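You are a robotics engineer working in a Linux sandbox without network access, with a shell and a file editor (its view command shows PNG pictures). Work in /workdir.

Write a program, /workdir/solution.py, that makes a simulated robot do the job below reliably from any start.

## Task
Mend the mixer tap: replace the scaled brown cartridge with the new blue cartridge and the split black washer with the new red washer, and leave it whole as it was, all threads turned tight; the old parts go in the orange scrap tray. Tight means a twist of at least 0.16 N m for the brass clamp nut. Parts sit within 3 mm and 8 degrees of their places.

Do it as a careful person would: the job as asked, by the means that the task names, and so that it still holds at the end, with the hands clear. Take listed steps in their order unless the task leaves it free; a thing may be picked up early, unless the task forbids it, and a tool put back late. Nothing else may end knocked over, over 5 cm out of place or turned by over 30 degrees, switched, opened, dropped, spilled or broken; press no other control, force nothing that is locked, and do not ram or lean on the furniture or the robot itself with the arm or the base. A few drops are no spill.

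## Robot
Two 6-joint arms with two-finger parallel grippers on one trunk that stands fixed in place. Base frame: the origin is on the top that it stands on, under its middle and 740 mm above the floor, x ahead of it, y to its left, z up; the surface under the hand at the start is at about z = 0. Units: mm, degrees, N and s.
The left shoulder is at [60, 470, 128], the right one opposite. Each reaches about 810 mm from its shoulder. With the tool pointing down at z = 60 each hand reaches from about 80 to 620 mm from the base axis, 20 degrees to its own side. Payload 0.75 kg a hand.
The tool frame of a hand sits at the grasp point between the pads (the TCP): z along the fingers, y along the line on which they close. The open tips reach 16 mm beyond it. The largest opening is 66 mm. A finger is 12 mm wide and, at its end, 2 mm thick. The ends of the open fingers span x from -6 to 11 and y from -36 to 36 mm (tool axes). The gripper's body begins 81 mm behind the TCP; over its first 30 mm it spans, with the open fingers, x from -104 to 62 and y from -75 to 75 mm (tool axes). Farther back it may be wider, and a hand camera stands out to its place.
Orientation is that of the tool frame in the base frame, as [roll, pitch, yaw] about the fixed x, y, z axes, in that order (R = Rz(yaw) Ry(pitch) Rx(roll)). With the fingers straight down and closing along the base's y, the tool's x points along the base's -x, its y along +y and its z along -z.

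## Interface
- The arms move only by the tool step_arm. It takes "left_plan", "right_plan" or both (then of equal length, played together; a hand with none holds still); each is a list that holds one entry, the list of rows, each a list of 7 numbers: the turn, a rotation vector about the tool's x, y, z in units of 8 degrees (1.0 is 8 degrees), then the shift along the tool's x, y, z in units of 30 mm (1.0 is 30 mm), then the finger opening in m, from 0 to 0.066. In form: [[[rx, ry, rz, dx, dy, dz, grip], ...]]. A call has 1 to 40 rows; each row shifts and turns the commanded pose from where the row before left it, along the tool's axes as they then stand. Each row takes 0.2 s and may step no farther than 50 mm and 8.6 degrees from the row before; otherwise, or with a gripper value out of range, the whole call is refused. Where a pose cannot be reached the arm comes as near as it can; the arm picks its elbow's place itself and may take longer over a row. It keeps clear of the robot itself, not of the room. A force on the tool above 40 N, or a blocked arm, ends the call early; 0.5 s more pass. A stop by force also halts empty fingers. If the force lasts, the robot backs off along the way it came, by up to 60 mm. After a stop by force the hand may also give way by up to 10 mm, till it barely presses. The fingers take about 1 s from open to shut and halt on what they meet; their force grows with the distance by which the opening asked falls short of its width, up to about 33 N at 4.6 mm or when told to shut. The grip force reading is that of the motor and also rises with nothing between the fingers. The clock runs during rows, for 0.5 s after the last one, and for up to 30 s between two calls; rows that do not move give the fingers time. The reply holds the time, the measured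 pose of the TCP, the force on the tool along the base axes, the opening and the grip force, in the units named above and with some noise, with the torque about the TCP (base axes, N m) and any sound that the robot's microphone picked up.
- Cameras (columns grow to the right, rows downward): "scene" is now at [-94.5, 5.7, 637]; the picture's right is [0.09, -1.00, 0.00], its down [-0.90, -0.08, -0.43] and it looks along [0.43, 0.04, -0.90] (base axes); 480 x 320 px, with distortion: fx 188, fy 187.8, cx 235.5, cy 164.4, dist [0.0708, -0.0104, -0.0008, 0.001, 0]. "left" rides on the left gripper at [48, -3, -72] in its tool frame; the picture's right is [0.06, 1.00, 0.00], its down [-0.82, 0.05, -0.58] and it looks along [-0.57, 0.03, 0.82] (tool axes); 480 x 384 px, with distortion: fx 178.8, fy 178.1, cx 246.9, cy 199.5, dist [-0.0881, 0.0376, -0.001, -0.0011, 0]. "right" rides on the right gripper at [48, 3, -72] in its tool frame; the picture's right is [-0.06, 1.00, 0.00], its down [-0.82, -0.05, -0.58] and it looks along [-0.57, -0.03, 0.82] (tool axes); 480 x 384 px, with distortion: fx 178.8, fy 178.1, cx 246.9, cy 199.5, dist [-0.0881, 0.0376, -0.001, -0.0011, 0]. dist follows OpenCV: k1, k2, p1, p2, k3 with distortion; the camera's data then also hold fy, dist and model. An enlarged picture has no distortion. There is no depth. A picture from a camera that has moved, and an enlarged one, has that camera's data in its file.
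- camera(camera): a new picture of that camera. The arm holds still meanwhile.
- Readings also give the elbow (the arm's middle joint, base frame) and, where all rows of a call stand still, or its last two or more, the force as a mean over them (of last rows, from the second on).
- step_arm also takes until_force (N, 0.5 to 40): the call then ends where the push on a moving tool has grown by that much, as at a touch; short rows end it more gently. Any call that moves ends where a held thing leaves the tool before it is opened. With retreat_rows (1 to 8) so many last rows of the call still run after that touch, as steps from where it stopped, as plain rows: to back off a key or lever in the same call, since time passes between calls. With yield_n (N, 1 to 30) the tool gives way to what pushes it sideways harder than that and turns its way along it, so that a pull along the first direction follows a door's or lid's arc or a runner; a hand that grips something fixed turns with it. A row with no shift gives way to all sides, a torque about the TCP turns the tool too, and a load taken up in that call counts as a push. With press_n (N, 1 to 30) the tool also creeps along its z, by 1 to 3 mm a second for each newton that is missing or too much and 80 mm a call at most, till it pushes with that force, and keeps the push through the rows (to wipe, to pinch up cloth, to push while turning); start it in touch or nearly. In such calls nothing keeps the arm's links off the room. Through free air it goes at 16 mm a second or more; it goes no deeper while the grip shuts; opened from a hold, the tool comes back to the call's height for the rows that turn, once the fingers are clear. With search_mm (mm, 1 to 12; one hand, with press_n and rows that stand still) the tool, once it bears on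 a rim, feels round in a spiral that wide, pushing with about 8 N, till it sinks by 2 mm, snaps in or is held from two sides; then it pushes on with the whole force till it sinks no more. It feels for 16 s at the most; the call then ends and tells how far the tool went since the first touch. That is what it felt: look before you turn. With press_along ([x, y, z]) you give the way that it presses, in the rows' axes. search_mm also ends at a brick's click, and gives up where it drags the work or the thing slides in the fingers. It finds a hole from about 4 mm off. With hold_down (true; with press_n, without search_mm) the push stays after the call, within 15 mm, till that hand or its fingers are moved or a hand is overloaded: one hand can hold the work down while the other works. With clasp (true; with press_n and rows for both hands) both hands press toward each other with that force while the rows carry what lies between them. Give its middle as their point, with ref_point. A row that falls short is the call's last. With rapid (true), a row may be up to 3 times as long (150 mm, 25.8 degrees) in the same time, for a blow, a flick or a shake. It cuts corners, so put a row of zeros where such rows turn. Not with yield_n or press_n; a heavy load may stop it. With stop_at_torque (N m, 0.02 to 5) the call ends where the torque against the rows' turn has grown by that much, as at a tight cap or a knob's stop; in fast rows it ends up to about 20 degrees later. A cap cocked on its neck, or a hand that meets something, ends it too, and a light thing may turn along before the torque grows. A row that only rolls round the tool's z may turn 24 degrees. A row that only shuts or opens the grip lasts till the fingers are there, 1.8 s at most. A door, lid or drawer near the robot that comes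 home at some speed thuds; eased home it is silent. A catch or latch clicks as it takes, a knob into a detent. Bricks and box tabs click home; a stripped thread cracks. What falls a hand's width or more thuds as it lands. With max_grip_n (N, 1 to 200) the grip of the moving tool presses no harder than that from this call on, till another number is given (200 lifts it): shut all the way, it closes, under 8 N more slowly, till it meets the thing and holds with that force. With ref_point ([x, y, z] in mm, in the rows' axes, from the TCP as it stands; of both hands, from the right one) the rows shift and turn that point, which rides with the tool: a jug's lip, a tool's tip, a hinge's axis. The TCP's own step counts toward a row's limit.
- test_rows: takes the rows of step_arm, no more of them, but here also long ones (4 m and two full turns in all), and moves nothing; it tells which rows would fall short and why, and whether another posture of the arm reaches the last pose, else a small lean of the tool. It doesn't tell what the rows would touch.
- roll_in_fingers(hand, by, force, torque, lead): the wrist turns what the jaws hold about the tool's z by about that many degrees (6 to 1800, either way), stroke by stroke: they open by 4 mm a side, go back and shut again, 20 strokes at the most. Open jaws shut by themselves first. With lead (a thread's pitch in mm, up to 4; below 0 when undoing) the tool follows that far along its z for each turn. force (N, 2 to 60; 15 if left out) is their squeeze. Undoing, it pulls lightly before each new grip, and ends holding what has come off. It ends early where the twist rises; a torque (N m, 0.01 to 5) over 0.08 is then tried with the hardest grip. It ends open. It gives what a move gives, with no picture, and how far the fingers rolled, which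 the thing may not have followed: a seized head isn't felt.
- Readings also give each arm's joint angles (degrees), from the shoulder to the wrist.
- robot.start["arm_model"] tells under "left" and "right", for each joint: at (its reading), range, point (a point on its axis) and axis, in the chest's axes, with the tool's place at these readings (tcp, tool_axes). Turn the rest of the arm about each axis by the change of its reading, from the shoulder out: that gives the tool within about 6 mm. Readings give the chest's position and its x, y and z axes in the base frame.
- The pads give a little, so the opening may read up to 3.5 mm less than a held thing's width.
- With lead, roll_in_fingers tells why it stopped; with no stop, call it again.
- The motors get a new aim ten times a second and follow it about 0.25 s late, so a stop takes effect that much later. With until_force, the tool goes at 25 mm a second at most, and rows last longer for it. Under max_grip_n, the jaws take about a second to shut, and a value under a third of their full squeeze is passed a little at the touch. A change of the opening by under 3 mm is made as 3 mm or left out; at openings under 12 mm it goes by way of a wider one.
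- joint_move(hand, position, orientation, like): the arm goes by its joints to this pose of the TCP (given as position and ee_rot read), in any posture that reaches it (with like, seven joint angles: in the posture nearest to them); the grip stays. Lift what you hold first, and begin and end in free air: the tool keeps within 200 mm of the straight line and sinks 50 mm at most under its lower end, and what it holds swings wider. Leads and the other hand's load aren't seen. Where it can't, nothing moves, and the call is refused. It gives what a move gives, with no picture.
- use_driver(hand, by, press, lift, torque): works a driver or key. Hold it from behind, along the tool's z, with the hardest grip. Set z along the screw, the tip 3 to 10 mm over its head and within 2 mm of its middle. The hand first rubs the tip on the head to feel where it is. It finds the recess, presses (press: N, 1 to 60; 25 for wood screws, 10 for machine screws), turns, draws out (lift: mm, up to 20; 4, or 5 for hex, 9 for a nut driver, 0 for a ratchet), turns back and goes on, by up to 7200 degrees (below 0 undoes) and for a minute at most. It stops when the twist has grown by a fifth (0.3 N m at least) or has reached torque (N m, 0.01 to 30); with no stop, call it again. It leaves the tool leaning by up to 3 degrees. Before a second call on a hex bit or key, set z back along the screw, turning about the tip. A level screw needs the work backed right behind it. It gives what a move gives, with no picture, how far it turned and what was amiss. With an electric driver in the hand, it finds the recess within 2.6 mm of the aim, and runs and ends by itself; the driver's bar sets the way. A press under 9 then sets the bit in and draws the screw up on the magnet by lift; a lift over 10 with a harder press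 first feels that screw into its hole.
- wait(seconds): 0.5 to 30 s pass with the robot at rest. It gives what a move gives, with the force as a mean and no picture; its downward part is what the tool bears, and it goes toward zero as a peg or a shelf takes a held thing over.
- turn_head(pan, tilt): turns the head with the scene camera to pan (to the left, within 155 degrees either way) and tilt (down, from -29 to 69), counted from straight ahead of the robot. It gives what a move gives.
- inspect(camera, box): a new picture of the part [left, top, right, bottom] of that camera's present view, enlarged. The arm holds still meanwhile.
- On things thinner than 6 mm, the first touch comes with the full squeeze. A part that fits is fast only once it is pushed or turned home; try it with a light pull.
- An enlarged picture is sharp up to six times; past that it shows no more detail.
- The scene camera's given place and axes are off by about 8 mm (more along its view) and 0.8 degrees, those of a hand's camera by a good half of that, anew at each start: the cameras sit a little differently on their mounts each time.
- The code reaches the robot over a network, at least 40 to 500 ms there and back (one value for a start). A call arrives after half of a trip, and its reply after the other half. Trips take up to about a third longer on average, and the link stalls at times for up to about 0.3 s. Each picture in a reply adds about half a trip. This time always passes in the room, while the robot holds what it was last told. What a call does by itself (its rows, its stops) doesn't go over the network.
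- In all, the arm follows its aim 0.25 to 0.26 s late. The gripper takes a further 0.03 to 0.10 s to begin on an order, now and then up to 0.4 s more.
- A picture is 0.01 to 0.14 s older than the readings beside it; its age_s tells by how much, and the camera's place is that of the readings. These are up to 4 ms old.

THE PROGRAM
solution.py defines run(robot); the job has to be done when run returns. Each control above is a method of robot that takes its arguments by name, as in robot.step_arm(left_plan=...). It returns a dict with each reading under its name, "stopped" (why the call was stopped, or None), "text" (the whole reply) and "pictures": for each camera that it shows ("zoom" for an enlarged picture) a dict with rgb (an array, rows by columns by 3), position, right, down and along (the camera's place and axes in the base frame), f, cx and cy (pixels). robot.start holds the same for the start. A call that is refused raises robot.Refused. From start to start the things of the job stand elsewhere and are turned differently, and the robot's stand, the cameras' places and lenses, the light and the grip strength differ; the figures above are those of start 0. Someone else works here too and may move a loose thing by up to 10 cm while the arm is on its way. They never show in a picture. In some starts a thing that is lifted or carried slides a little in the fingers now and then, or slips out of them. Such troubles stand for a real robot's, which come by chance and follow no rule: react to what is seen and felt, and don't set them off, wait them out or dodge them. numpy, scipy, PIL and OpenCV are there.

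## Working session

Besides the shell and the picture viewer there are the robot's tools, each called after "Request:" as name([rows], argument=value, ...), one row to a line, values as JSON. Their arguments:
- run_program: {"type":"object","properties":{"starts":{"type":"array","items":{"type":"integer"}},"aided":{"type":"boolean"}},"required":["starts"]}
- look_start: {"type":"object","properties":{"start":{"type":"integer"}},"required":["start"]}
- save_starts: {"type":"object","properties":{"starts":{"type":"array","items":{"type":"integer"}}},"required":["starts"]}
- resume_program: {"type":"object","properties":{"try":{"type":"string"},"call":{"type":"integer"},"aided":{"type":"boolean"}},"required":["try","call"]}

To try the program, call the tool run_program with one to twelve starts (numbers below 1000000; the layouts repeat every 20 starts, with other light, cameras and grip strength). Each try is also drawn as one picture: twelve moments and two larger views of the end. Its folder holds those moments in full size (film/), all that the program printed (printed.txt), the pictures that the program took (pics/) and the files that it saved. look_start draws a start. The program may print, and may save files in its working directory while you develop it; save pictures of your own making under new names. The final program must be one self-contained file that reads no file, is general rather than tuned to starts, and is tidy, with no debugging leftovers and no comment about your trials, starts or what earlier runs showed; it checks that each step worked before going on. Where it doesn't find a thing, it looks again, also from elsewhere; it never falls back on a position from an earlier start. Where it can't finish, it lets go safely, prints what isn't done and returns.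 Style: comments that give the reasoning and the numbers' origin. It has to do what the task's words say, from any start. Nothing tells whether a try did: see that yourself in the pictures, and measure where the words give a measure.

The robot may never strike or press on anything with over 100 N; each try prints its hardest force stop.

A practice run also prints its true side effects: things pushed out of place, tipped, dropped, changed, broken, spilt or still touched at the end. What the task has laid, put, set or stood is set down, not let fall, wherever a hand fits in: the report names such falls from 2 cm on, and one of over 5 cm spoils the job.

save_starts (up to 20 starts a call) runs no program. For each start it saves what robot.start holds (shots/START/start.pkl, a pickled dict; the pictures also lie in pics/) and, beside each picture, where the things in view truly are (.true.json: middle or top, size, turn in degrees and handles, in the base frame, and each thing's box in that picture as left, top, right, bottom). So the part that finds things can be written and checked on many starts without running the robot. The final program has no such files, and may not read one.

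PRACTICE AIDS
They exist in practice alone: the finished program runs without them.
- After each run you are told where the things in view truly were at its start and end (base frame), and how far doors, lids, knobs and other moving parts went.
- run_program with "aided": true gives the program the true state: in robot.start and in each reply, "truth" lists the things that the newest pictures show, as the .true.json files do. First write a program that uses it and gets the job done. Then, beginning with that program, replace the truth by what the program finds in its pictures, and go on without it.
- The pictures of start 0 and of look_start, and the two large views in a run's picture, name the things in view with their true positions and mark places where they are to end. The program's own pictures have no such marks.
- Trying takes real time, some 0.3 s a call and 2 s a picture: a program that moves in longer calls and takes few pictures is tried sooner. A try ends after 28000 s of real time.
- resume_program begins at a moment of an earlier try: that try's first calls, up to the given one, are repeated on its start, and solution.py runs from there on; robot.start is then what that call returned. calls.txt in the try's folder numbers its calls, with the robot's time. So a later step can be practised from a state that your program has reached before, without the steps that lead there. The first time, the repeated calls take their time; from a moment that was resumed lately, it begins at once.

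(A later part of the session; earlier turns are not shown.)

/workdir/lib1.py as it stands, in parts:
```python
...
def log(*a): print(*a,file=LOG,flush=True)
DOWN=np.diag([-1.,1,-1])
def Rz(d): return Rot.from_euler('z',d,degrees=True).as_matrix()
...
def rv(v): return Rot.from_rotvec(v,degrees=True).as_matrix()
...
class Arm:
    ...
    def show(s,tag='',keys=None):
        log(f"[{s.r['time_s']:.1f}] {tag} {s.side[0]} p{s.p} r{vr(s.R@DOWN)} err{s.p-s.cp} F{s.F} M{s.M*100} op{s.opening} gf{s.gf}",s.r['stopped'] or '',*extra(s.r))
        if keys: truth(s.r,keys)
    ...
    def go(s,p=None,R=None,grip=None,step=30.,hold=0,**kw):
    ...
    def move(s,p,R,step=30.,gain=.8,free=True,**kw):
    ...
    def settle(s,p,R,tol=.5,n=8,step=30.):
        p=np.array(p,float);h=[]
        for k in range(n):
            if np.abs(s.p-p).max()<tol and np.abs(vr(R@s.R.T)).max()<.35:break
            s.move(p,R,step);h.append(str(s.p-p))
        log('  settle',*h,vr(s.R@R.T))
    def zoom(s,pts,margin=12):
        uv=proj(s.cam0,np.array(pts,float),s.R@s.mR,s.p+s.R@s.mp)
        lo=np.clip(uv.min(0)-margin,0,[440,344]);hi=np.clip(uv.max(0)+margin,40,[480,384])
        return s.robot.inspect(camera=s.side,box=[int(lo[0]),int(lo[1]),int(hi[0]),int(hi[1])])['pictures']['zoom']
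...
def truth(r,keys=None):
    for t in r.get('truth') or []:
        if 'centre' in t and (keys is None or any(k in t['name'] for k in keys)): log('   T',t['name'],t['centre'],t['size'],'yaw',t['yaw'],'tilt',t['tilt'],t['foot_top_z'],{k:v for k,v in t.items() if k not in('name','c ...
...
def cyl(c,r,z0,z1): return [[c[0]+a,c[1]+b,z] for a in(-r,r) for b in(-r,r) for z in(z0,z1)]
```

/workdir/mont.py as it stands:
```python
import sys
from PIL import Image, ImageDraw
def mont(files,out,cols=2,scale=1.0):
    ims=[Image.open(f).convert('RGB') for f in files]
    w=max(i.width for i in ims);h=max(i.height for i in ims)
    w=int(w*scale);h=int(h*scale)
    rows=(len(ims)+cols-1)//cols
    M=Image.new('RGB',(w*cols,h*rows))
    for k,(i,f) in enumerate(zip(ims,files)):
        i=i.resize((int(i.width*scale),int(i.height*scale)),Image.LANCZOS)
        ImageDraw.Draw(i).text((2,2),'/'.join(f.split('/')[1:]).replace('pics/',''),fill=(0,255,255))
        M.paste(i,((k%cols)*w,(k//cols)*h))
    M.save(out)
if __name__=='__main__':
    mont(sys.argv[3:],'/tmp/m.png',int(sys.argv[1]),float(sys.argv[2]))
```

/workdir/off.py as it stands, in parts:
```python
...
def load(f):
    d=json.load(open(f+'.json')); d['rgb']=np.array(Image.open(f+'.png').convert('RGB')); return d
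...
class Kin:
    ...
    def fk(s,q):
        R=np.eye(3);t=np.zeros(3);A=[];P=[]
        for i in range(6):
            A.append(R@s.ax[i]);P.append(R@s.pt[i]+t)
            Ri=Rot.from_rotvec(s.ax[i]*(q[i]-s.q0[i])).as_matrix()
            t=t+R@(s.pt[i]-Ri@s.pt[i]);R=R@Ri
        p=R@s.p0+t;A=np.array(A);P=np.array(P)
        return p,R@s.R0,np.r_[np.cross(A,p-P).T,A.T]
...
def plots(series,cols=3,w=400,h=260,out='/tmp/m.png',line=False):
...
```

View /workdir/start0/pics/000_scene.png

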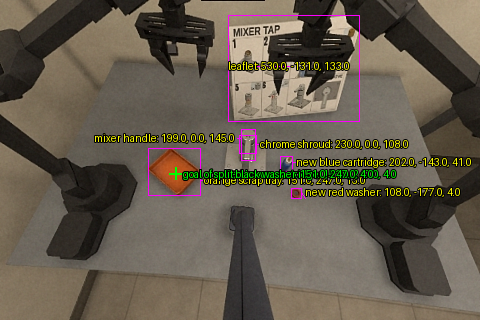

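```bash
cd /workdir && cat runs/011_start0/solution.py | sed -n '/^def cyl/,$p' && cat runs/011_start0/log.txt | cut -c1-220 | head -80; python mont.py 4 0.8 runs/011_start0/pics/{211,212,213,224,228,229,257,258,263,264,273,274,302,303,305,320}_zoom.png
```

```text
def cyl(c,r,z0,z1): return [[c[0]+a,c[1]+b,z] for a in(-r,r) for b in(-r,r) for z in(z0,z1)]
def run(robot):
    st0=pickle.load(open('/workdir/shots/0/start.pkl','rb'))
    r=robot.wait(seconds=.5);robot.start=r
    R=Arm(robot,'right',st0);L=Arm(robot,'left',st0);R.grip=0
    tap=np.array([230,0,0.]);off=np.array([-4.5,4,5.]);RD=rv([-1.6,-.8,-2.5])@DOWN
    def look(z0=60,z1=180):
        r=robot.inspect(camera='right',box=[150,60,340,215])
        L.zoom(cyl(tap,25,z0,z1),2)
        truth(robot.inspect(camera='scene',box=[215,120,290,190]),['scaled','split'])
    def to(p,**k): R.settle(np.array(p,float)-off,RD,**k)
    def down(xy,z,keys):
        to([*xy,z+12],tol=1)
        R.move(R.p+[0,0,-4],RD)
        R.go(R.cp+[0,0,-20],step=2,until_force=4);R.show('down',keys)
        R.cp,R.cR=R.p.copy(),R.R.copy()
        R.go(grip=66,hold=2);R.show('open',keys)
        R.move(R.p+[0,0,80],RD)
    R.go(R.cp+[0,0,60],step=5);R.show('up',['nut'])
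    to([200,-260,185],tol=5)
    down([200,-260],28,['nut'])
    to([200,-260,195],tol=5)
    to(tap+[0,0,180],tol=1);look()
    R.go(grip=46);to(tap+[0,0,133]);look()
    R.go(grip=0,hold=2,max_grip_n=10);R.show('grip',['split','scaled']);look()
    for i in range(4):
        R.go(R.cp+[0,0,10],step=3,hold=2);R.show('pull',['split','scaled'])
    to([120,-100,180],tol=5)
    down([120,-100],17,['split'])
    to([120,-100,180],tol=5)
    to(tap+[0,0,180],tol=1);look()
    to(tap+[0,0,118])
    R.go(grip=0,hold=2,max_grip_n=200);R.show('grip',['scaled']);look()
    for i in range(6):
        R.go(R.cp+[0,0,10],step=3,hold=2);R.show('pull',['scaled'])
    look()
    to([120,-250,180],tol=5)
    down([120,-250],52,['scaled'])
    to([120,-250,180],tol=5)
    to(tap+[0,0,150],tol=1);look()
    R.zoom(cyl(tap,22,80,100),2)
    to(tap+[48,0,130],tol=1);R.zoom(cyl(tap,22,80,100),2)
    to(tap+[-20,0,130],tol=1);R.zoom(cyl(tap,22,80,100),2)
[199.9] up r p[235.9  -3.3 182.7] r[-1.9  0.8 87.0] err[ 0.8 -0.1 -1.9] F[ -5.1 -12.3  -6.7] M[34.0 -7.0  1.0] op42.7 gf33.0 
   T brass clamp nut [233.0, -1.0, 178.0] [43.0, 43.0, 39.0] yaw 89.0 tilt 0 [159.0, 198.0] 
  settle [3.4 0.2 0.3] [-0.4 -1.1 -0.4] [-0.1  0.0 -0.3]
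  settle [-0.8 -0.3 -0.7] [-0.0  0.1  0.1]
[207.8] down r p[ 203.8 -263.8   25.8] r[-1.6 -0.7 -2.5] err[ 3.2  3.9 21.5] F[ 2.3  2.0 -0.2] M[ 5.0  3.0 -2.0] op42.7 gf32.7 stopped in row 4 (right hand): the force on the tool changed by as much as was asked; the com
   T brass clamp nut [201.0, -259.0, 19.0] [43.0, 43.0, 39.0] yaw -1.0 tilt 0 [0.0, 39.0] 
[209.3] open r p[ 202.7 -264.3   25.5] r[-1.9 -0.9 -2.6] err[-1.1 -0.5 -0.3] F[ 2.3  2.5 -2.0] M[ 36.0 -15.0  -5.0] op65.7 gf0.0 
   T brass clamp nut [201.0, -259.0, 19.0] [43.0, 43.0, 39.0] yaw -1.0 tilt 0 [0.0, 39.0] 
  settle [-1.3  0.9  0.2] [-0.0  0.0  0.1]
  settle [ 2.7 -0.7 -6.9] [ 0.9  1.3 -0.7] [ 0.7 -0.3 -0.7] [-0.1 -0.3 -0.1]
   T scaled brown cartridge [229.0, 0.0, 107.0] [30.0, 33.0, 82.0] yaw -90.0 tilt 0 [66.0, 148.0] 
   T split black washer [230.0, 0.0, 120.0] [31.0, 31.0, 8.0] yaw -90.0 tilt 0 [116.0, 124.0] 
  settle [ 0.3 -0.6  2.3] [-0.5  2.1  0.9] [0.4 0.3 0.9] [-0.3  0.8 -1.7] [-0.5  0.9  2.0] [ 1.0 -1.0 -2.2] [0.0 0.1 1.8] [0.6 0.7 0.5] [ 0.2  0.0 -0.0]
   T scaled brown cartridge [229.0, 0.0, 107.0] [30.0, 33.0, 82.0] yaw -90.0 tilt 0 [66.0, 148.0] 
   T split black washer [230.0, 0.0, 120.0] [31.0, 31.0, 8.0] yaw -90.0 tilt 0 [116.0, 124.0] 
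[227.1] grip r p[234.5  -3.5 124.6] r[-1.6 -1.0 -2.6] err[0.7 0.2 4.2] F[1.0 2.0 4.2] M[-28.0  17.0  -2.0] op30.5 gf9.6 
   T scaled brown cartridge [229.0, 0.0, 107.0] [30.0, 33.0, 82.0] yaw -90.0 tilt 0 [66.0, 148.0] 
   T split black washer [230.0, 0.0, 120.0] [31.0, 31.0, 8.0] yaw -90.0 tilt 0 [116.0, 124.0] 
   T scaled brown cartridge [229.0, 0.0, 107.0] [30.0, 33.0, 82.0] yaw -90.0 tilt 0 [66.0, 148.0] 
   T split black washer [230.0, 0.0, 120.0] [31.0, 31.0, 8.0] yaw -90.0 tilt 0 [116.0, 124.0] 
[229.4] pull r p[233.7  -3.9 128.4] r[-1.9 -0.9 -2.4] err[-0.1 -0.2 -2.0] F[-2.8 -8.5 -5.3] M[39.0 -5.0  5.0] op30.5 gf8.7 
   T scaled brown cartridge [228.0, 0.0, 107.0] [30.0, 33.0, 82.0] yaw -90.0 tilt 1 [66.0, 148.0] 
   T split black washer [229.0, -1.0, 124.0] [31.0, 31.0, 8.0] yaw -90.0 tilt 0 [120.0, 128.0] 
[231.3] pull r p[233.6  -4.1 137.2] r[-2.2 -0.9 -2.5] err[-0.2 -0.4 -3.2] F[-2.7 -7.9 -4.6] M[33.0 -9.0  3.0] op30.5 gf8.9 
   T scaled brown cartridge [228.0, -1.0, 107.0] [30.0, 33.0, 82.0] yaw -90.0 tilt 1 [66.0, 149.0] 
   T split black washer [229.0, -1.0, 133.0] [31.0, 31.0, 8.0] yaw -90.0 tilt 0 [128.0, 137.0] 
[233.1] pull r p[233.3  -4.7 144.8] r[-2.4 -0.7 -2.5] err[-0.5 -1.0 -5.6] F[-2.0 -5.2 -5.0] M[ 38.0 -10.0   1.0] op30.5 gf8.8 
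   T scaled brown cartridge [228.0, -1.0, 107.0] [30.0, 33.0, 82.0] yaw -90.0 tilt 1 [66.0, 149.0] 
   T split black washer [229.0, -2.0, 140.0] [31.0, 31.0, 8.0] yaw -90.0 tilt 1 [136.0, 145.0] 
[234.9] pull r p[233.4  -4.5 154.7] r[-2.5 -0.7 -2.5] err[-0.4 -0.8 -5.7] F[-1.8 -4.6 -5.5] M[ 37.0 -10.0   3.0] op30.5 gf9.1 
   T scaled brown cartridge [228.0, -1.0, 107.0] [30.0, 33.0, 82.0] yaw -90.0 tilt 1 [66.0, 149.0] 
   T split black washer [229.0, -2.0, 150.0] [31.0, 31.0, 8.0] yaw -90.0 tilt 1 [146.0, 154.0] 
  settle [ 52.4  49.1 -11.4] [ 2.8 -0.1 -3.5] [ 1.2 -0.3 -0.6] [ 0.1 -0.1 -0.0]
  settle [-0.9  0.2 -0.3] [ 0.9 -0.1 -2.0] [-0.8 -1.5 -0.7] [ 0.5  0.2 -0.1] [-0.3  0.2  0.6] [0.7 0.7 0.3] [ 0.1 -0.1  0.2]
[248.0] down r p[ 126.4 -104.2   13.4] r[-1.9 -1.0 -2.3] err[-0.8  3.8 21.0] F[1.5 8.1 0.4] M[-31.0  13.0  -8.0] op0.0 gf0.2 stopped in row 6 (right hand): the force on the tool changed by as much as was asked; the comma
   T split black washer [226.0, -2.0, 131.0] [31.0, 31.0, 8.0] yaw 59.0 tilt 33 [116.0, 146.0] 
[250.1] open r p[ 127.4 -107.9   14.1] r[-2.5 -1.1 -2.4] err[ 1.0 -3.7  0.7] F[ 0.2 -0.7  3.2] M[-38.0   9.0   2.0] op66.0 gf0.1 
   T split black washer [226.0, -2.0, 131.0] [31.0, 31.0, 8.0] yaw 59.0 tilt 33 [116.0, 146.0] 
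  settle [-0.7  0.1 -0.2] [ 1.2  1.2 -0.7] [-0.2 -0.9  1.2] [-0.3  0.3  0.2]
  settle [ 1.4 -2.1 -5.1] [-1.4  1.3  1.3] [ 0.0 -0.1  0.0] [-0.0  0.3 -0.0]
   T scaled brown cartridge [228.0, -1.0, 108.0] [30.0, 33.0, 82.0] yaw -89.0 tilt 3 [66.0, 150.0] 
   T split black washer [226.0, -2.0, 131.0] [31.0, 31.0, 8.0] yaw 59.0 tilt 33 [116.0, 146.0] 
  settle [0.8 0.7 1.1] [-0.2 -0.4 -0.3] [-0.2 -0.1  0.3]
[262.2] grip r p[234.4  -4.6 112.3] r[-1.6 -0.5 -2.3] err[-0.6  0.8 -4.3] F[ 4.8 13.4  0.3] M[-47.0  20.0  -3.0] op28.8 gf33.5 
   T scaled brown cartridge [228.0, -1.0, 108.0] [30.0, 33.0, 82.0] yaw -89.0 tilt 3 [66.0, 150.0] 
   T scaled brown cartridge [228.0, -1.0, 108.0] [30.0, 33.0, 82.0] yaw -89.0 tilt 3 [66.0, 150.0] 
   T split black washer [226.0, -2.0, 131.0] [31.0, 31.0, 8.0] yaw 59.0 tilt 33 [116.0, 146.0] 
[264.6] pull r p[234.0  -4.6 114.7] r[-1.7 -0.5 -2.3] err[ -1.0   0.8 -11.9] F[  0.6   1.7 -15.0] M[ 49.0 -18.0   3.0] op28.8 gf32.7 
   T scaled brown cartridge [228.0, -1.0, 110.0] [30.0, 33.0, 82.0] yaw -89.0 tilt 3 [68.0, 152.0] 
[266.4] pull r p[233.8  -4.6 121.5] r[-2.0 -0.4 -2.3] err[ -1.2   0.8 -15.1] F[ -1.3  -2.6 -19.5] M[ 54.0 -24.0   4.0] op28.8 gf33.2 
   T scaled brown cartridge [227.0, -1.0, 117.0] [30.0, 33.0, 82.0] yaw -89.0 tilt 4 [74.0, 159.0] 
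[268.2] pull r p[233.6  -4.9 130.4] r[-2.3 -0.3 -2.3] err[ -1.4   0.5 -16.2] F[ -1.0  -1.8 -19.8] M[ 56.0 -29.0   0.0] op28.8 gf33.1 
   T scaled brown cartridge [227.0, -2.0, 126.0] [30.0, 33.0, 82.0] yaw -89.0 tilt 3 [83.0, 168.0] 
[270.1] pull r p[232.7  -4.6 140.2] r[-2.6 -0.2 -2.2] err[ -2.3   0.8 -16.4] F[  0.3   1.7 -14.6] M[ 46.0 -17.0   3.0] op28.8 gf33.0 
   T scaled brown cartridge [226.0, -2.0, 135.0] [30.0, 33.0, 82.0] yaw -89.0 tilt 3 [93.0, 178.0] 
[271.9] pull r p[232.8  -6.1 156.3] r[-2.1 -0.3 -2.3] err[ -2.2  -0.7 -10.3] F[ 1.2  4.2 -6.7] M[33.0 -8.0 -3.0] op28.8 gf33.2 
   T scaled brown cartridge [226.0, -3.0, 152.0] [30.0, 33.0, 82.0] yaw -89.0 tilt 4 [109.0, 194.0] 
[273.7] pull r p[233.3  -5.8 168.6] r[-1.9 -0.4 -2.3] err[-1.7 -0.4 -8.0] F[ 0.7  1.1 -6.6] M[37.0 -7.0  1.0] op28.8 gf32.9 
   T scaled brown cartridge [227.0, -3.0, 164.0] [30.0, 33.0, 82.0] yaw -89.0 tilt 4 [121.0, 206.0] 
   T scaled brown cartridge [227.0, -3.0, 164.0] [30.0, 33.0, 82.0] yaw -89.0 tilt 4 [122.0, 206.0] 
   T split black washer [225.0, -4.0, 187.0] [31.0, 31.0, 8.0] yaw 60.0 tilt 34 [172.0, 203.0] 
  settle [-1.7 -0.7  3.2] [-0.5  0.4 -3.1] [ 0.0 -0.4  3.4] [-0.2 -1.0 -3.3] [0.6 1.3 3.3] [-0.1  0.1 -3.0] [-0.8  0.1  1.8] [ 0.6  0.1 -2.0] [-0.7  0.3 -0.4]
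  settle [-0.3 -1.0  1.2] [-1.0 -0.2 -1.1] [0.0 1.8 2.5] [-0.2  0.3 -1.5] [-0.1 -0.8  0.7] [ 0.5 -0.7 -1.8] [0.0 1.0 1.5] [-2.8 -1.7 -1.9] [-0.6  0.5 -0.3]
[292.2] down r p[ 121.0 -255.1   47.6] r[-1.9 -0.6 -2.5] err[ 1.0  2.8 21.0] F[-0.9 -2.7 -2.1] M[36.0 -7.0 -1.0] op28.7 gf32.5 stopped in row 4 (right hand): the force on the tool changed by as much as was asked; the com
   T scaled brown cartridge [113.0, -250.0, 42.0] [30.0, 33.0, 82.0] yaw -90.0 tilt 3 [0.0, 84.0] 
[294.0] open r p[ 121.0 -255.2   47.6] r[-1.9 -0.8 -2.5] err[ 0.0 -0.1  0.0] F[ 1.1  1.7 -1.9] M[18.0  6.0 -3.0] op65.7 gf0.0 
   T scaled brown cartridge [115.0, -249.0, 41.0] [30.0, 33.0, 82.0] yaw -90.0 tilt 0 [0.0, 82.0] 
  settle [-1.3 -0.7  1.7] [0.1 0.0 0.1]
  settle [  0.0   0.9 -11.2] [-1.2 -0.5 -2.0] [1.0 1.2 1.5] [ 0.6  0.2 -0.5] [ 0.3 -0.2  0.1]
   T scaled brown cartridge [115.0, -249.0, 41.0] [30.0, 33.0, 82.0] yaw -90.0 tilt 0 [0.0, 82.0] 
   T split black washer [114.0, -249.0, 64.0] [31.0, 31.0, 8.0] yaw 59.0 tilt 30 [50.0, 79.0] 
  settle [4.0 0.4 5.7] [-3.6  0.9 -0.9] [ 0.6 -0.5 -2.1] [-0.2 -0.1  0.8] [ 0.2 -0.1  0.1]
  settle [-2.2  0.9 -0.5] [ 1.7 -1.2 -0.6] [-1.9  1.5  2.3] [ 0.5 -1.2 -1.0] [0.8 2.0 1.8] [-1.0 -1.9 -3.3] [ 2.0 -0.8 -0.4] [0.8 0.5 2.9] [ 0.1  0.2 -0.1]
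```

View /tmp/m.png

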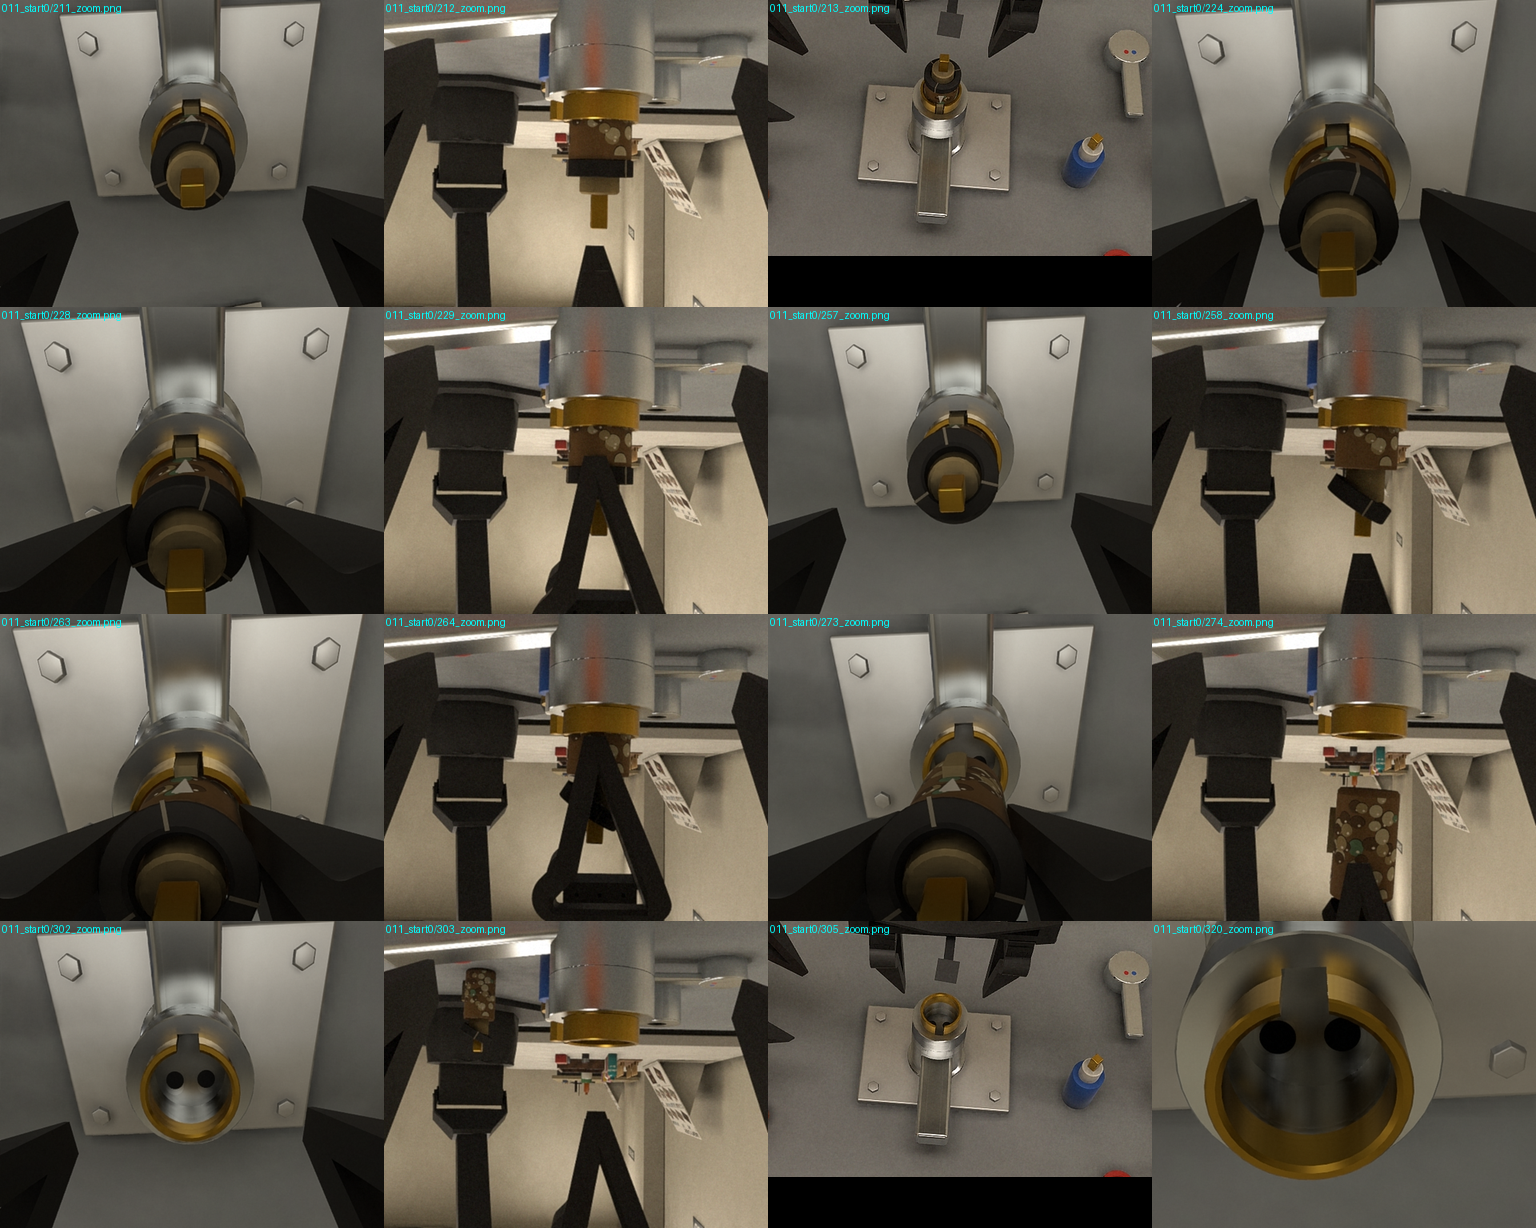

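```bash
cd /workdir && sed -n '/^def cyl/,$p' runs/012_start0/solution.py; python -c "
from off import *
D=pickle.load(open('runs/012_start0/fr.pkl','rb'))
print(type(D),len(D),[np.array(d).shape for d in D])
A=np.array(D[0]);S=[]
for j in range(6):S.append(('j%d q vs cmd'%j,(A[:,j],A[:,6+j])))
for j in range(6):S.append(('j%d lag'%j,(np.arange(len(A)),A[:,j]-A[:,6+j])))
plots(S,3,500,260,line=True)
"
```

```text
def cyl(c,r,z0,z1): return [[c[0]+a,c[1]+b,z] for a in(-r,r) for b in(-r,r) for z in(z0,z1)]
def run(robot):
    R=Arm(robot,'right');L=Arm(robot,'left')
    L.jmove([230,330,250],DOWN);R.jmove([230,-100,220],DOWN)
    out=[]
    for p in ([230,0,190],[180,-100,190],[300,-290,60]):
        R.go([*p[:2],200],DOWN);R.go(p)
        qc=R.K.ik(R.cp,R.cR,R.q);rec=[]
        st=np.array([.08,.2,.15,.1,.1,.1])
        for d in [1]*12+[-1]*22+[1]*22+[-4]*5+[4]*5+[0]*3:
            qc=qc+d*st;R.go(*R.K.fk(qc)[:2]);rec.append(np.r_[qc,R.q,R.F,R.M])
        out.append(np.array(rec));R.go([*p[:2],200],DOWN)
    pickle.dump(out,open('fr.pkl','wb'))
<class 'list'> 3 [(69, 18), (69, 18), (69, 18)]
```

View /tmp/m.png

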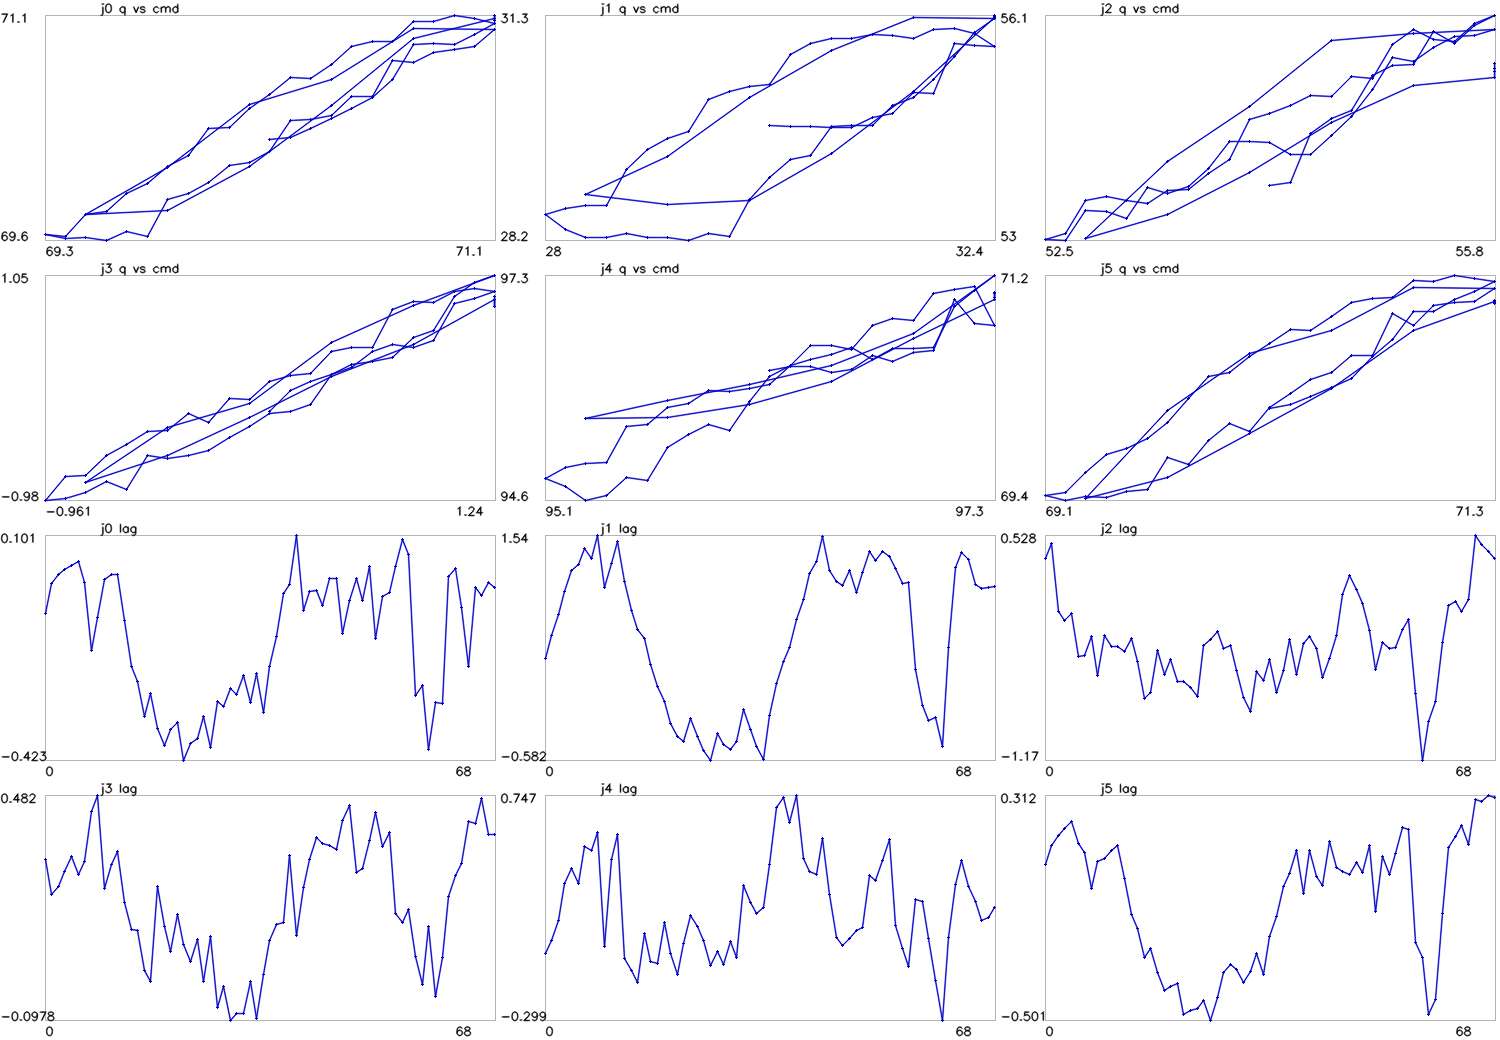

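```bash
cd /workdir && python -c "
from off import *
import glob
st=pickle.load(open('shots/0/start.pkl','rb'));K=Kin(st,'right')
for run in('runs/012_start0','runs/012_start20'):
  D=pickle.load(open(run+'/fr.pkl','rb'))
  for A in D:
    A=np.array(A);E=[]
    for a in A:
        pc,Rc,_=K.fk(np.radians(a[:6]));p,R,_=K.fk(np.radians(a[6:12]));E.append(np.r_[pc-p,Rot.from_matrix(Rc@R.T).as_rotvec(degrees=True)])
    E=np.array(E);I=np.r_[22:33,44:55]
    d=E[I+1]-E[I];L=A[:,:6]-A[:,6:12];dl=L[I+1]-L[I]
    I2=np.r_[22:31,44:53]
    print('cart d1',d.std(0),'d3',(E[I2+3]-E[I2]).std(0),'joint d1',dl.std(0),'d3',(L[I2+3]-L[I2]).std(0),'rest',np.diff(E[-4:],axis=0).std(0))
"; head -30 runs/012_start0/calls.txt | cut -c1-200
```

```text
cart d1 [0.56 0.52 1.43 0.26 0.12 0.06] d3 [0.4  0.7  1.39 0.29 0.15 0.06] joint d1 [0.07 0.15 0.18 0.1  0.14 0.09] d3 [0.08 0.22 0.3  0.12 0.25 0.1 ] rest [0.   0.22 0.19 0.09 0.05 0.  ]
cart d1 [0.63 0.6  0.77 0.2  0.17 0.05] d3 [0.75 1.01 0.94 0.29 0.14 0.07] joint d1 [0.1  0.15 0.13 0.14 0.15 0.1 ] d3 [0.12 0.12 0.17 0.17 0.16 0.13] rest [0.26 0.   0.14 0.05 0.05 0.  ]
cart d1 [0.64 0.55 0.46 0.12 0.16 0.13] d3 [0.8  0.76 0.67 0.14 0.24 0.21] joint d1 [0.13 0.13 0.13 0.09 0.15 0.24] d3 [0.17 0.18 0.21 0.12 0.23 0.36] rest [0.33 0.08 0.22 0.05 0.05 0.  ]
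cart d1 [0.61 0.52 1.09 0.2  0.13 0.12] d3 [0.75 0.59 1.63 0.29 0.17 0.16] joint d1 [0.08 0.18 0.19 0.15 0.14 0.12] d3 [0.09 0.28 0.31 0.19 0.22 0.15] rest [0.14 0.14 0.05 0.05 0.05 0.  ]
cart d1 [0.65 0.63 0.89 0.24 0.14 0.1 ] d3 [0.98 1.19 1.32 0.33 0.11 0.14] joint d1 [0.12 0.17 0.16 0.12 0.18 0.11] d3 [0.15 0.16 0.25 0.15 0.17 0.17] rest [0.14 0.05 0.12 0.05 0.05 0.  ]
cart d1 [0.64 0.38 0.74 0.13 0.19 0.11] d3 [0.79 0.55 0.71 0.15 0.21 0.17] joint d1 [0.05 0.12 0.09 0.09 0.11 0.16] d3 [0.1  0.14 0.12 0.11 0.15 0.28] rest [0.17 0.05 0.14 0.05 0.09 0.04]
1 1.7 s joint_move
2 3.1 s joint_move
3 4.5 s step_arm
4 5.3 s step_arm
5 6.1 s step_arm
6 6.9 s step_arm
7 7.7 s step_arm
8 8.6 s step_arm
9 9.4 s step_arm
10 10.3 s step_arm
11 11.1 s step_arm
12 12.1 s step_arm
13 13.0 s step_arm
14 13.8 s step_arm
15 14.6 s step_arm
16 15.4 s step_arm
17 16.3 s step_arm
18 17.1 s step_arm
19 17.9 s step_arm
20 18.7 s step_arm
21 19.6 s step_arm
22 20.4 s step_arm
23 21.3 s step_arm
24 22.1 s step_arm
25 23.0 s step_arm
26 23.9 s step_arm
27 24.8 s step_arm
28 25.6 s step_arm
29 26.4 s step_arm
30 27.2 s step_arm
```

```bash
cd /workdir && python - <<'E'
from off import *
import glob
for s in range(20):
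    T={t['name']:t for t in json.load(open(glob.glob('shots/%d/pics/*scene*.true.json'%s)[0]))['things']}
    g=lambda n:(T[n]['centre'][:2] if n in T else None)
    tap=np.array(g('chrome shroud') or [np.nan]*2)
    f=lambda n:'(%4d,%4d) d%3d y%4d'%(*g(n),np.linalg.norm(np.nan_to_num(g(n)-tap)),T[n]['yaw']) if n in T else ' '*22
    print('%2d'%s,tap,'cart',f('new blue cartridge'),'wash',f('new red washer'),'tray',f('orange scrap tray'),'leaf',f('leaflet'))
E
sed -i 's/^BAND=.*/BAND=np.array([.2,.78,.28,.17,.22,.25])/' lib1.py
cat > body.py <<'E'
def run(robot):
    st0=pickle.load(open('/workdir/shots/0/start.pkl','rb'))
    r=robot.wait(seconds=.5);robot.start=r
    R=Arm(robot,'right',st0);L=Arm(robot,'left',st0)
    tap=np.array([230,0,0.]);off=np.array([-4.5,4,5.]);RD=rv([-1.6,-.8,-2.5])@DOWN
    def look(z0=60,z1=180):
        r=robot.inspect(camera='right',box=[150,60,340,215])
        L.zoom(cyl(tap,25,z0,z1),2)
        truth(r,['blue'])
    def to(p,yaw=0,**k): R.settle(np.array(p,float)-off,RD@Rz(-yaw),**k)
    to([210,-20,190],tol=5)
    to([202,-143,190],136,tol=3);R.show()
    to([202,-143,110],136,tol=1);robot.inspect(camera='right',box=[150,60,340,215])
    to([202,-143,54],136,tol=1);robot.inspect(camera='right',box=[150,100,340,255])
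    R.go(grip=0,hold=2,max_grip_n=200);R.show('grip',['blue']);robot.inspect(camera='right',box=[150,100,340,255])
    R.move(R.p+[0,0,140],R.R);R.show('up',['blue'])
    to([230,0,190],tol=3)
    to([230,0,162],tol=.7);R.show('hover',['blue']);look()
E
cat lib1.py body.py > solution.py
```

```text
 0 [230.   0.] cart ( 202,-143) d145 y  46 wash ( 108,-177) d214 y 168 tray ( 151, 247) d259 y-124 leaf ( 530,-131) d327 y -79
 1 [ 330. -100.] cart (  91,-143) d242 y  93 wash ( 246,-264) d184 y  54 tray ( 215, 119) d247 y -61 leaf ( 545, -69) d217 y -99
 2 [280. -50.] cart ( 154,-116) d142 y -81 wash ( 224,-211) d170 y  60 tray ( 185, 256) d320 y -96 leaf ( 491,   2) d217 y -94
 3 [330. -50.] cart ( 299,-272) d224 y-156 wash ( 184,-147) d175 y  82 tray ( 185, 193) d282 y -94 leaf ( 622, -69) d292 y -78
 4 [330.  50.] cart ( 245,-234) d296 y 122 wash ( 323,-104) d154 y -51 tray ( 180, 213) d221 y -63 leaf ( 577, 112) d254 y-110
 5 [330.   0.] cart ( 101,-144) d270 y  82 wash ( 373,-112) d119 y-155 tray ( 176, 138) d206 y -69 leaf ( 529,  85) d216 y -89
 6 [180. -50.] cart ( 141,-213) d167 y 115 wash ( 216,-268) d220 y -72 tray ( 147, 260) d311 y -95 leaf ( 459,-134) d291 y -72
 7 [180. -50.] cart ( 237,  75) d137 y 101 wash (  76,-253) d228 y   8 tray ( 193, 217) d267 y-125 leaf ( 412, -37) d232 y -94
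 8 [ 330. -100.] cart ( 416,-177) d115 y 123 wash ( 278,-239) d148 y-155 tray ( 287, 160) d263 y -74 leaf ( 670,-227) d362 y -92
 9 [330. -50.] cart ( 157,-159) d204 y -97 wash ( 301,-284) d235 y  -8 tray ( 260, 108) d172 y-127 leaf ( 561, -25) d232 y -75
10 [330.   0.] cart ( 143, -43) d191 y -92 wash ( 375,-165) d171 y  98 tray ( 194, 145) d198 y-112 leaf ( 600,  -8) d270 y -74
11 [280. -50.] cart ( 377,-132) d127 y  72 wash ( 252,-215) d167 y  10 tray ( 386, 223) d292 y -89 leaf ( 568,  68) d311 y -86
12 [230.   0.] cart (  61,-126) d210 y-164 wash (  80, -29) d152 y 107 tray ( 162, 278) d286 y -80 leaf ( 433, -40) d206 y -99
13 [280. -50.] cart ( 150,-126) d150 y-114 wash ( 180,-229) d205 y   1 tray ( 327, 245) d298 y -94 leaf ( 554,-162) d296 y-104
14 [ 230. -100.] cart ( 234,-266) d166 y 173 wash ( 269,-368) d270 y -87 tray                        leaf ( 428,-218) d230 y -86
15 [330. -50.] cart ( 162,-269) d276 y -73 wash ( 319,-309) d259 y   0 tray ( 286, 219) d272 y-112 leaf ( 578,-180) d280 y -80
16 [ 330. -100.] cart ( 181,-334) d277 y -21 wash ( 279,-288) d194 y -41 tray                        leaf ( 555,-196) d244 y-102
17 [280.   0.] cart ( 154, -67) d142 y -80 wash ( 170,-262) d284 y   0 tray ( 335, 186) d193 y-126 leaf ( 577,  83) d308 y -91
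18 [330.   0.] cart ( 320,-150) d150 y  13 wash ( 440,  58) d124 y -19 tray ( 212, 212) d242 y -98 leaf ( 636,  20) d306 y -84
19 [ 280. -100.] cart ( 264,-272) d172 y  30 wash ( 133,-232) d197 y -43 tray ( 205, 215) d323 y-111 leaf ( 533, -76) d254 y -71
```

Request:
resume_program(try="runs/011_start0", call=278, aided=true)

```text
start 0: the program ran to its end; ended at 338 s after 21 calls; force stops 0; side effects: mixer cartridge is still touched; picture: runs/013_start0/film.png
truly, at the start (base frame, mm): new blue cartridge middle [202.0, -143.0, 41.0], turned 46.0 degrees; new red washer middle [108.0, -177.0, 4.0], turned 168.0 degrees; chrome shroud middle [230.0, 0.0, 108.0], turned -90.0 degrees; mixer handle middle [199.0, 0.0, 145.0], turned -90.0 degrees; scrap tray top [151.0, 247.0, 4.0], turned -124.0 degrees; leaflet middle [530.0, -131.0, 133.0], turned -79.0 degrees; orange scrap tray middle [151.0, 247.0, 13.0], turned -124.0 degrees
truly, at the end (base frame, mm): new blue cartridge middle [231.0, -1.0, 149.0], turned -90.0 degrees; new red washer middle [108.0, -177.0, 4.0], turned 168.0 degrees; brass clamp nut middle [201.0, -259.0, 19.0], turned -1.0 degrees; chrome shroud middle [301.0, -290.0, 22.0], turned -90.0 degrees; mixer handle middle [315.0, -197.0, 11.0], turned -89.0 degrees; scaled brown cartridge middle [115.0, -249.0, 41.0], turned -90.0 degrees; split black washer middle [114.0, -249.0, 64.0], turned 59.0 degrees; scrap tray top [151.0, 247.0, 4.0], turned -124.0 degrees; orange scrap tray middle [151.0, 247.0, 13.0], turned -124.0 degrees; leaflet middle [530.0, -131.0, 133.0], turned -79.0 degrees
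```

```bash
cd /workdir && cut -c1-250 runs/013_start0/log.txt; python mont.py 3 1 runs/013_start0/pics/*zoom.png
```

```text
  settle [-1.1  0.7  4.2] [1.4 0.0 4.1] [-1.5  0.0  0.2] [-0.0  0.0 -0.2]
  settle [ 1.2 -0.5  1.8] [-0.9  0.1 -0.5] [0.2 0.1 0.1]
[322.5]  r p[ 205.6 -146.9  184.5] r[ -1.5   1.3 133.6] err[-1.1 -0.8  3.2] F[-1.2 -3.1  0.8] M[  7.0 -13.0  -2.0] op65.7 gf0.1 
  settle [ 1.3 -1.2 -0.6] [-1.5  0.1 -0.9] [-0.3 -0.3  0.0] [ 0.0 -0.2  0.3]
  settle [0.7 0.4 1.6] [0.2 0.1 0.1] [ 0.0 -0.2  0.1]
[329.5] grip r p[ 206.3 -146.8   48.9] r[ -1.7   1.4 133.9] err[-0.2  2.4  5.8] F[-0.1 -0.9  4.4] M[  2.0 -13.0  10.0] op28.6 gf33.1 
   T new blue cartridge [203.0, -142.0, 41.0] [30.0, 33.0, 82.0] yaw 46.0 tilt 0 [0.0, 82.0] 
[331.5] up r p[ 205.6 -147.9  187.0] r[ -1.4   1.8 134.3] err[-0.4  0.7 -6.2] F[ 1.1  2.3 -6.8] M[ 25.0 -24.0  -2.0] op28.6 gf33.2 
   T new blue cartridge [202.0, -144.0, 180.0] [30.0, 33.0, 82.0] yaw 46.0 tilt 1 [138.0, 221.0] 
  settle [ 2.8  0.7 -0.8] [-0.9  1.1 -1.6] [ 0.1  0.0 -0.1]
  settle [-0.5 -0.1 -0.7] [-0.0  0.1 -0.1]
[337.4] hover r p[234.0  -4.1 156.3] r[-1.6 -0.7 -2.6] err[-1.1  1.1 -5.3] F[ 7.3 20.8  2.4] M[-34.0   3.0  -1.0] op28.6 gf32.8 
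   T new blue cartridge [231.0, -1.0, 150.0] [30.0, 33.0, 82.0] yaw -90.0 tilt 1 [109.0, 191.0] 
   T new blue cartridge [231.0, -1.0, 150.0] [30.0, 33.0, 82.0] yaw -90.0 tilt 1 [108.0, 191.0] 
```

View /tmp/m.png

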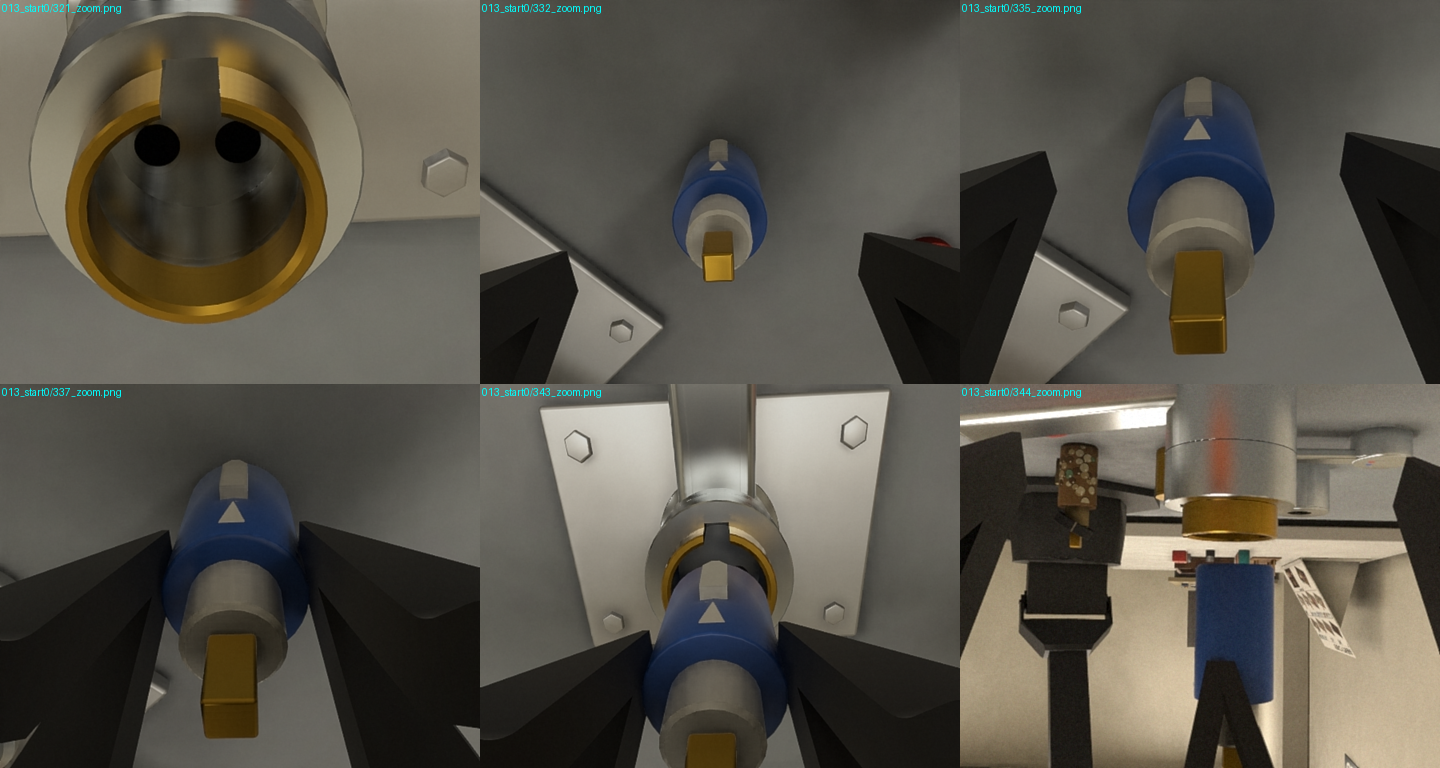

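```bash
cd /workdir && tail -3 runs/013_start0/calls.txt; cat > body.py <<'E'
def run(robot):
    st0=pickle.load(open('/workdir/shots/0/start.pkl','rb'))
    r=robot.wait(seconds=.5);robot.start=r
    R=Arm(robot,'right',st0);L=Arm(robot,'left',st0);R.grip=0
    tap=np.array([230,0,0.]);off=np.array([-3.5,3.5,5.]);RD=rv([-1.6,-.8,-2.5])@DOWN
    def look(z0=60,z1=180):
        r=robot.inspect(camera='right',box=[150,60,340,215])
        L.zoom(cyl(tap,25,z0,z1),2)
        truth(r,['blue'])
    def to(p,yaw=0,**k): R.settle(np.array(p,float)-off,RD@Rz(-yaw),**k)
    for dx,dy,yaw in [(0,0,0),(2,0,0),(0,2,0),(-2,0,0),(0,-3,0),(3,3,0),(0,0,6),(0,0,12)]:
        log('=====',dx,dy,yaw)
        to([230+dx,dy,168],yaw,tol=2);to([230+dx,dy,160],yaw,tol=.8);R.show('hover',['blue'])
        for k in range(4):
            R.go(R.cp+[0,0,-10],step=3,hold=2);R.show('down',['blue'])
            if R.F[2]>20:break
        R.move(np.r_[R.p[:2],165],R.R,step=10,free=False);R.show('up',['blue'])
E
cat lib1.py body.py > solution.py
```

```text
297 337.4 s step_arm
298 337.5 s inspect
299 337.7 s inspect
```

Request:
resume_program(try="runs/013_start0", call=299, aided=true)

```text
start 0: the program ran to its end; ended at 442 s after 83 calls; force stops 0; side effects: mixer cartridge is still touched; picture: runs/014_start0/film.png
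truly, at the start (base frame, mm): new blue cartridge middle [202.0, -143.0, 41.0], turned 46.0 degrees; new red washer middle [108.0, -177.0, 4.0], turned 168.0 degrees; chrome shroud middle [230.0, 0.0, 108.0], turned -90.0 degrees; mixer handle middle [199.0, 0.0, 145.0], turned -90.0 degrees; scrap tray top [151.0, 247.0, 4.0], turned -124.0 degrees; leaflet middle [530.0, -131.0, 133.0], turned -79.0 degrees; orange scrap tray middle [151.0, 247.0, 13.0], turned -124.0 degrees
truly, at the end (base frame, mm): new blue cartridge middle [231.0, -1.0, 156.0], turned -81.0 degrees; new red washer middle [108.0, -177.0, 4.0], turned 168.0 degrees; brass clamp nut middle [201.0, -259.0, 19.0], turned -1.0 degrees; chrome shroud middle [301.0, -290.0, 22.0], turned -90.0 degrees; mixer handle middle [315.0, -197.0, 11.0], turned -89.0 degrees; scaled brown cartridge middle [115.0, -249.0, 41.0], turned -90.0 degrees; split black washer middle [114.0, -249.0, 64.0], turned 59.0 degrees; scrap tray top [151.0, 247.0, 4.0], turned -124.0 degrees; orange scrap tray middle [151.0, 247.0, 13.0], turned -124.0 degrees; leaflet middle [530.0, -131.0, 133.0], turned -79.0 degrees
```

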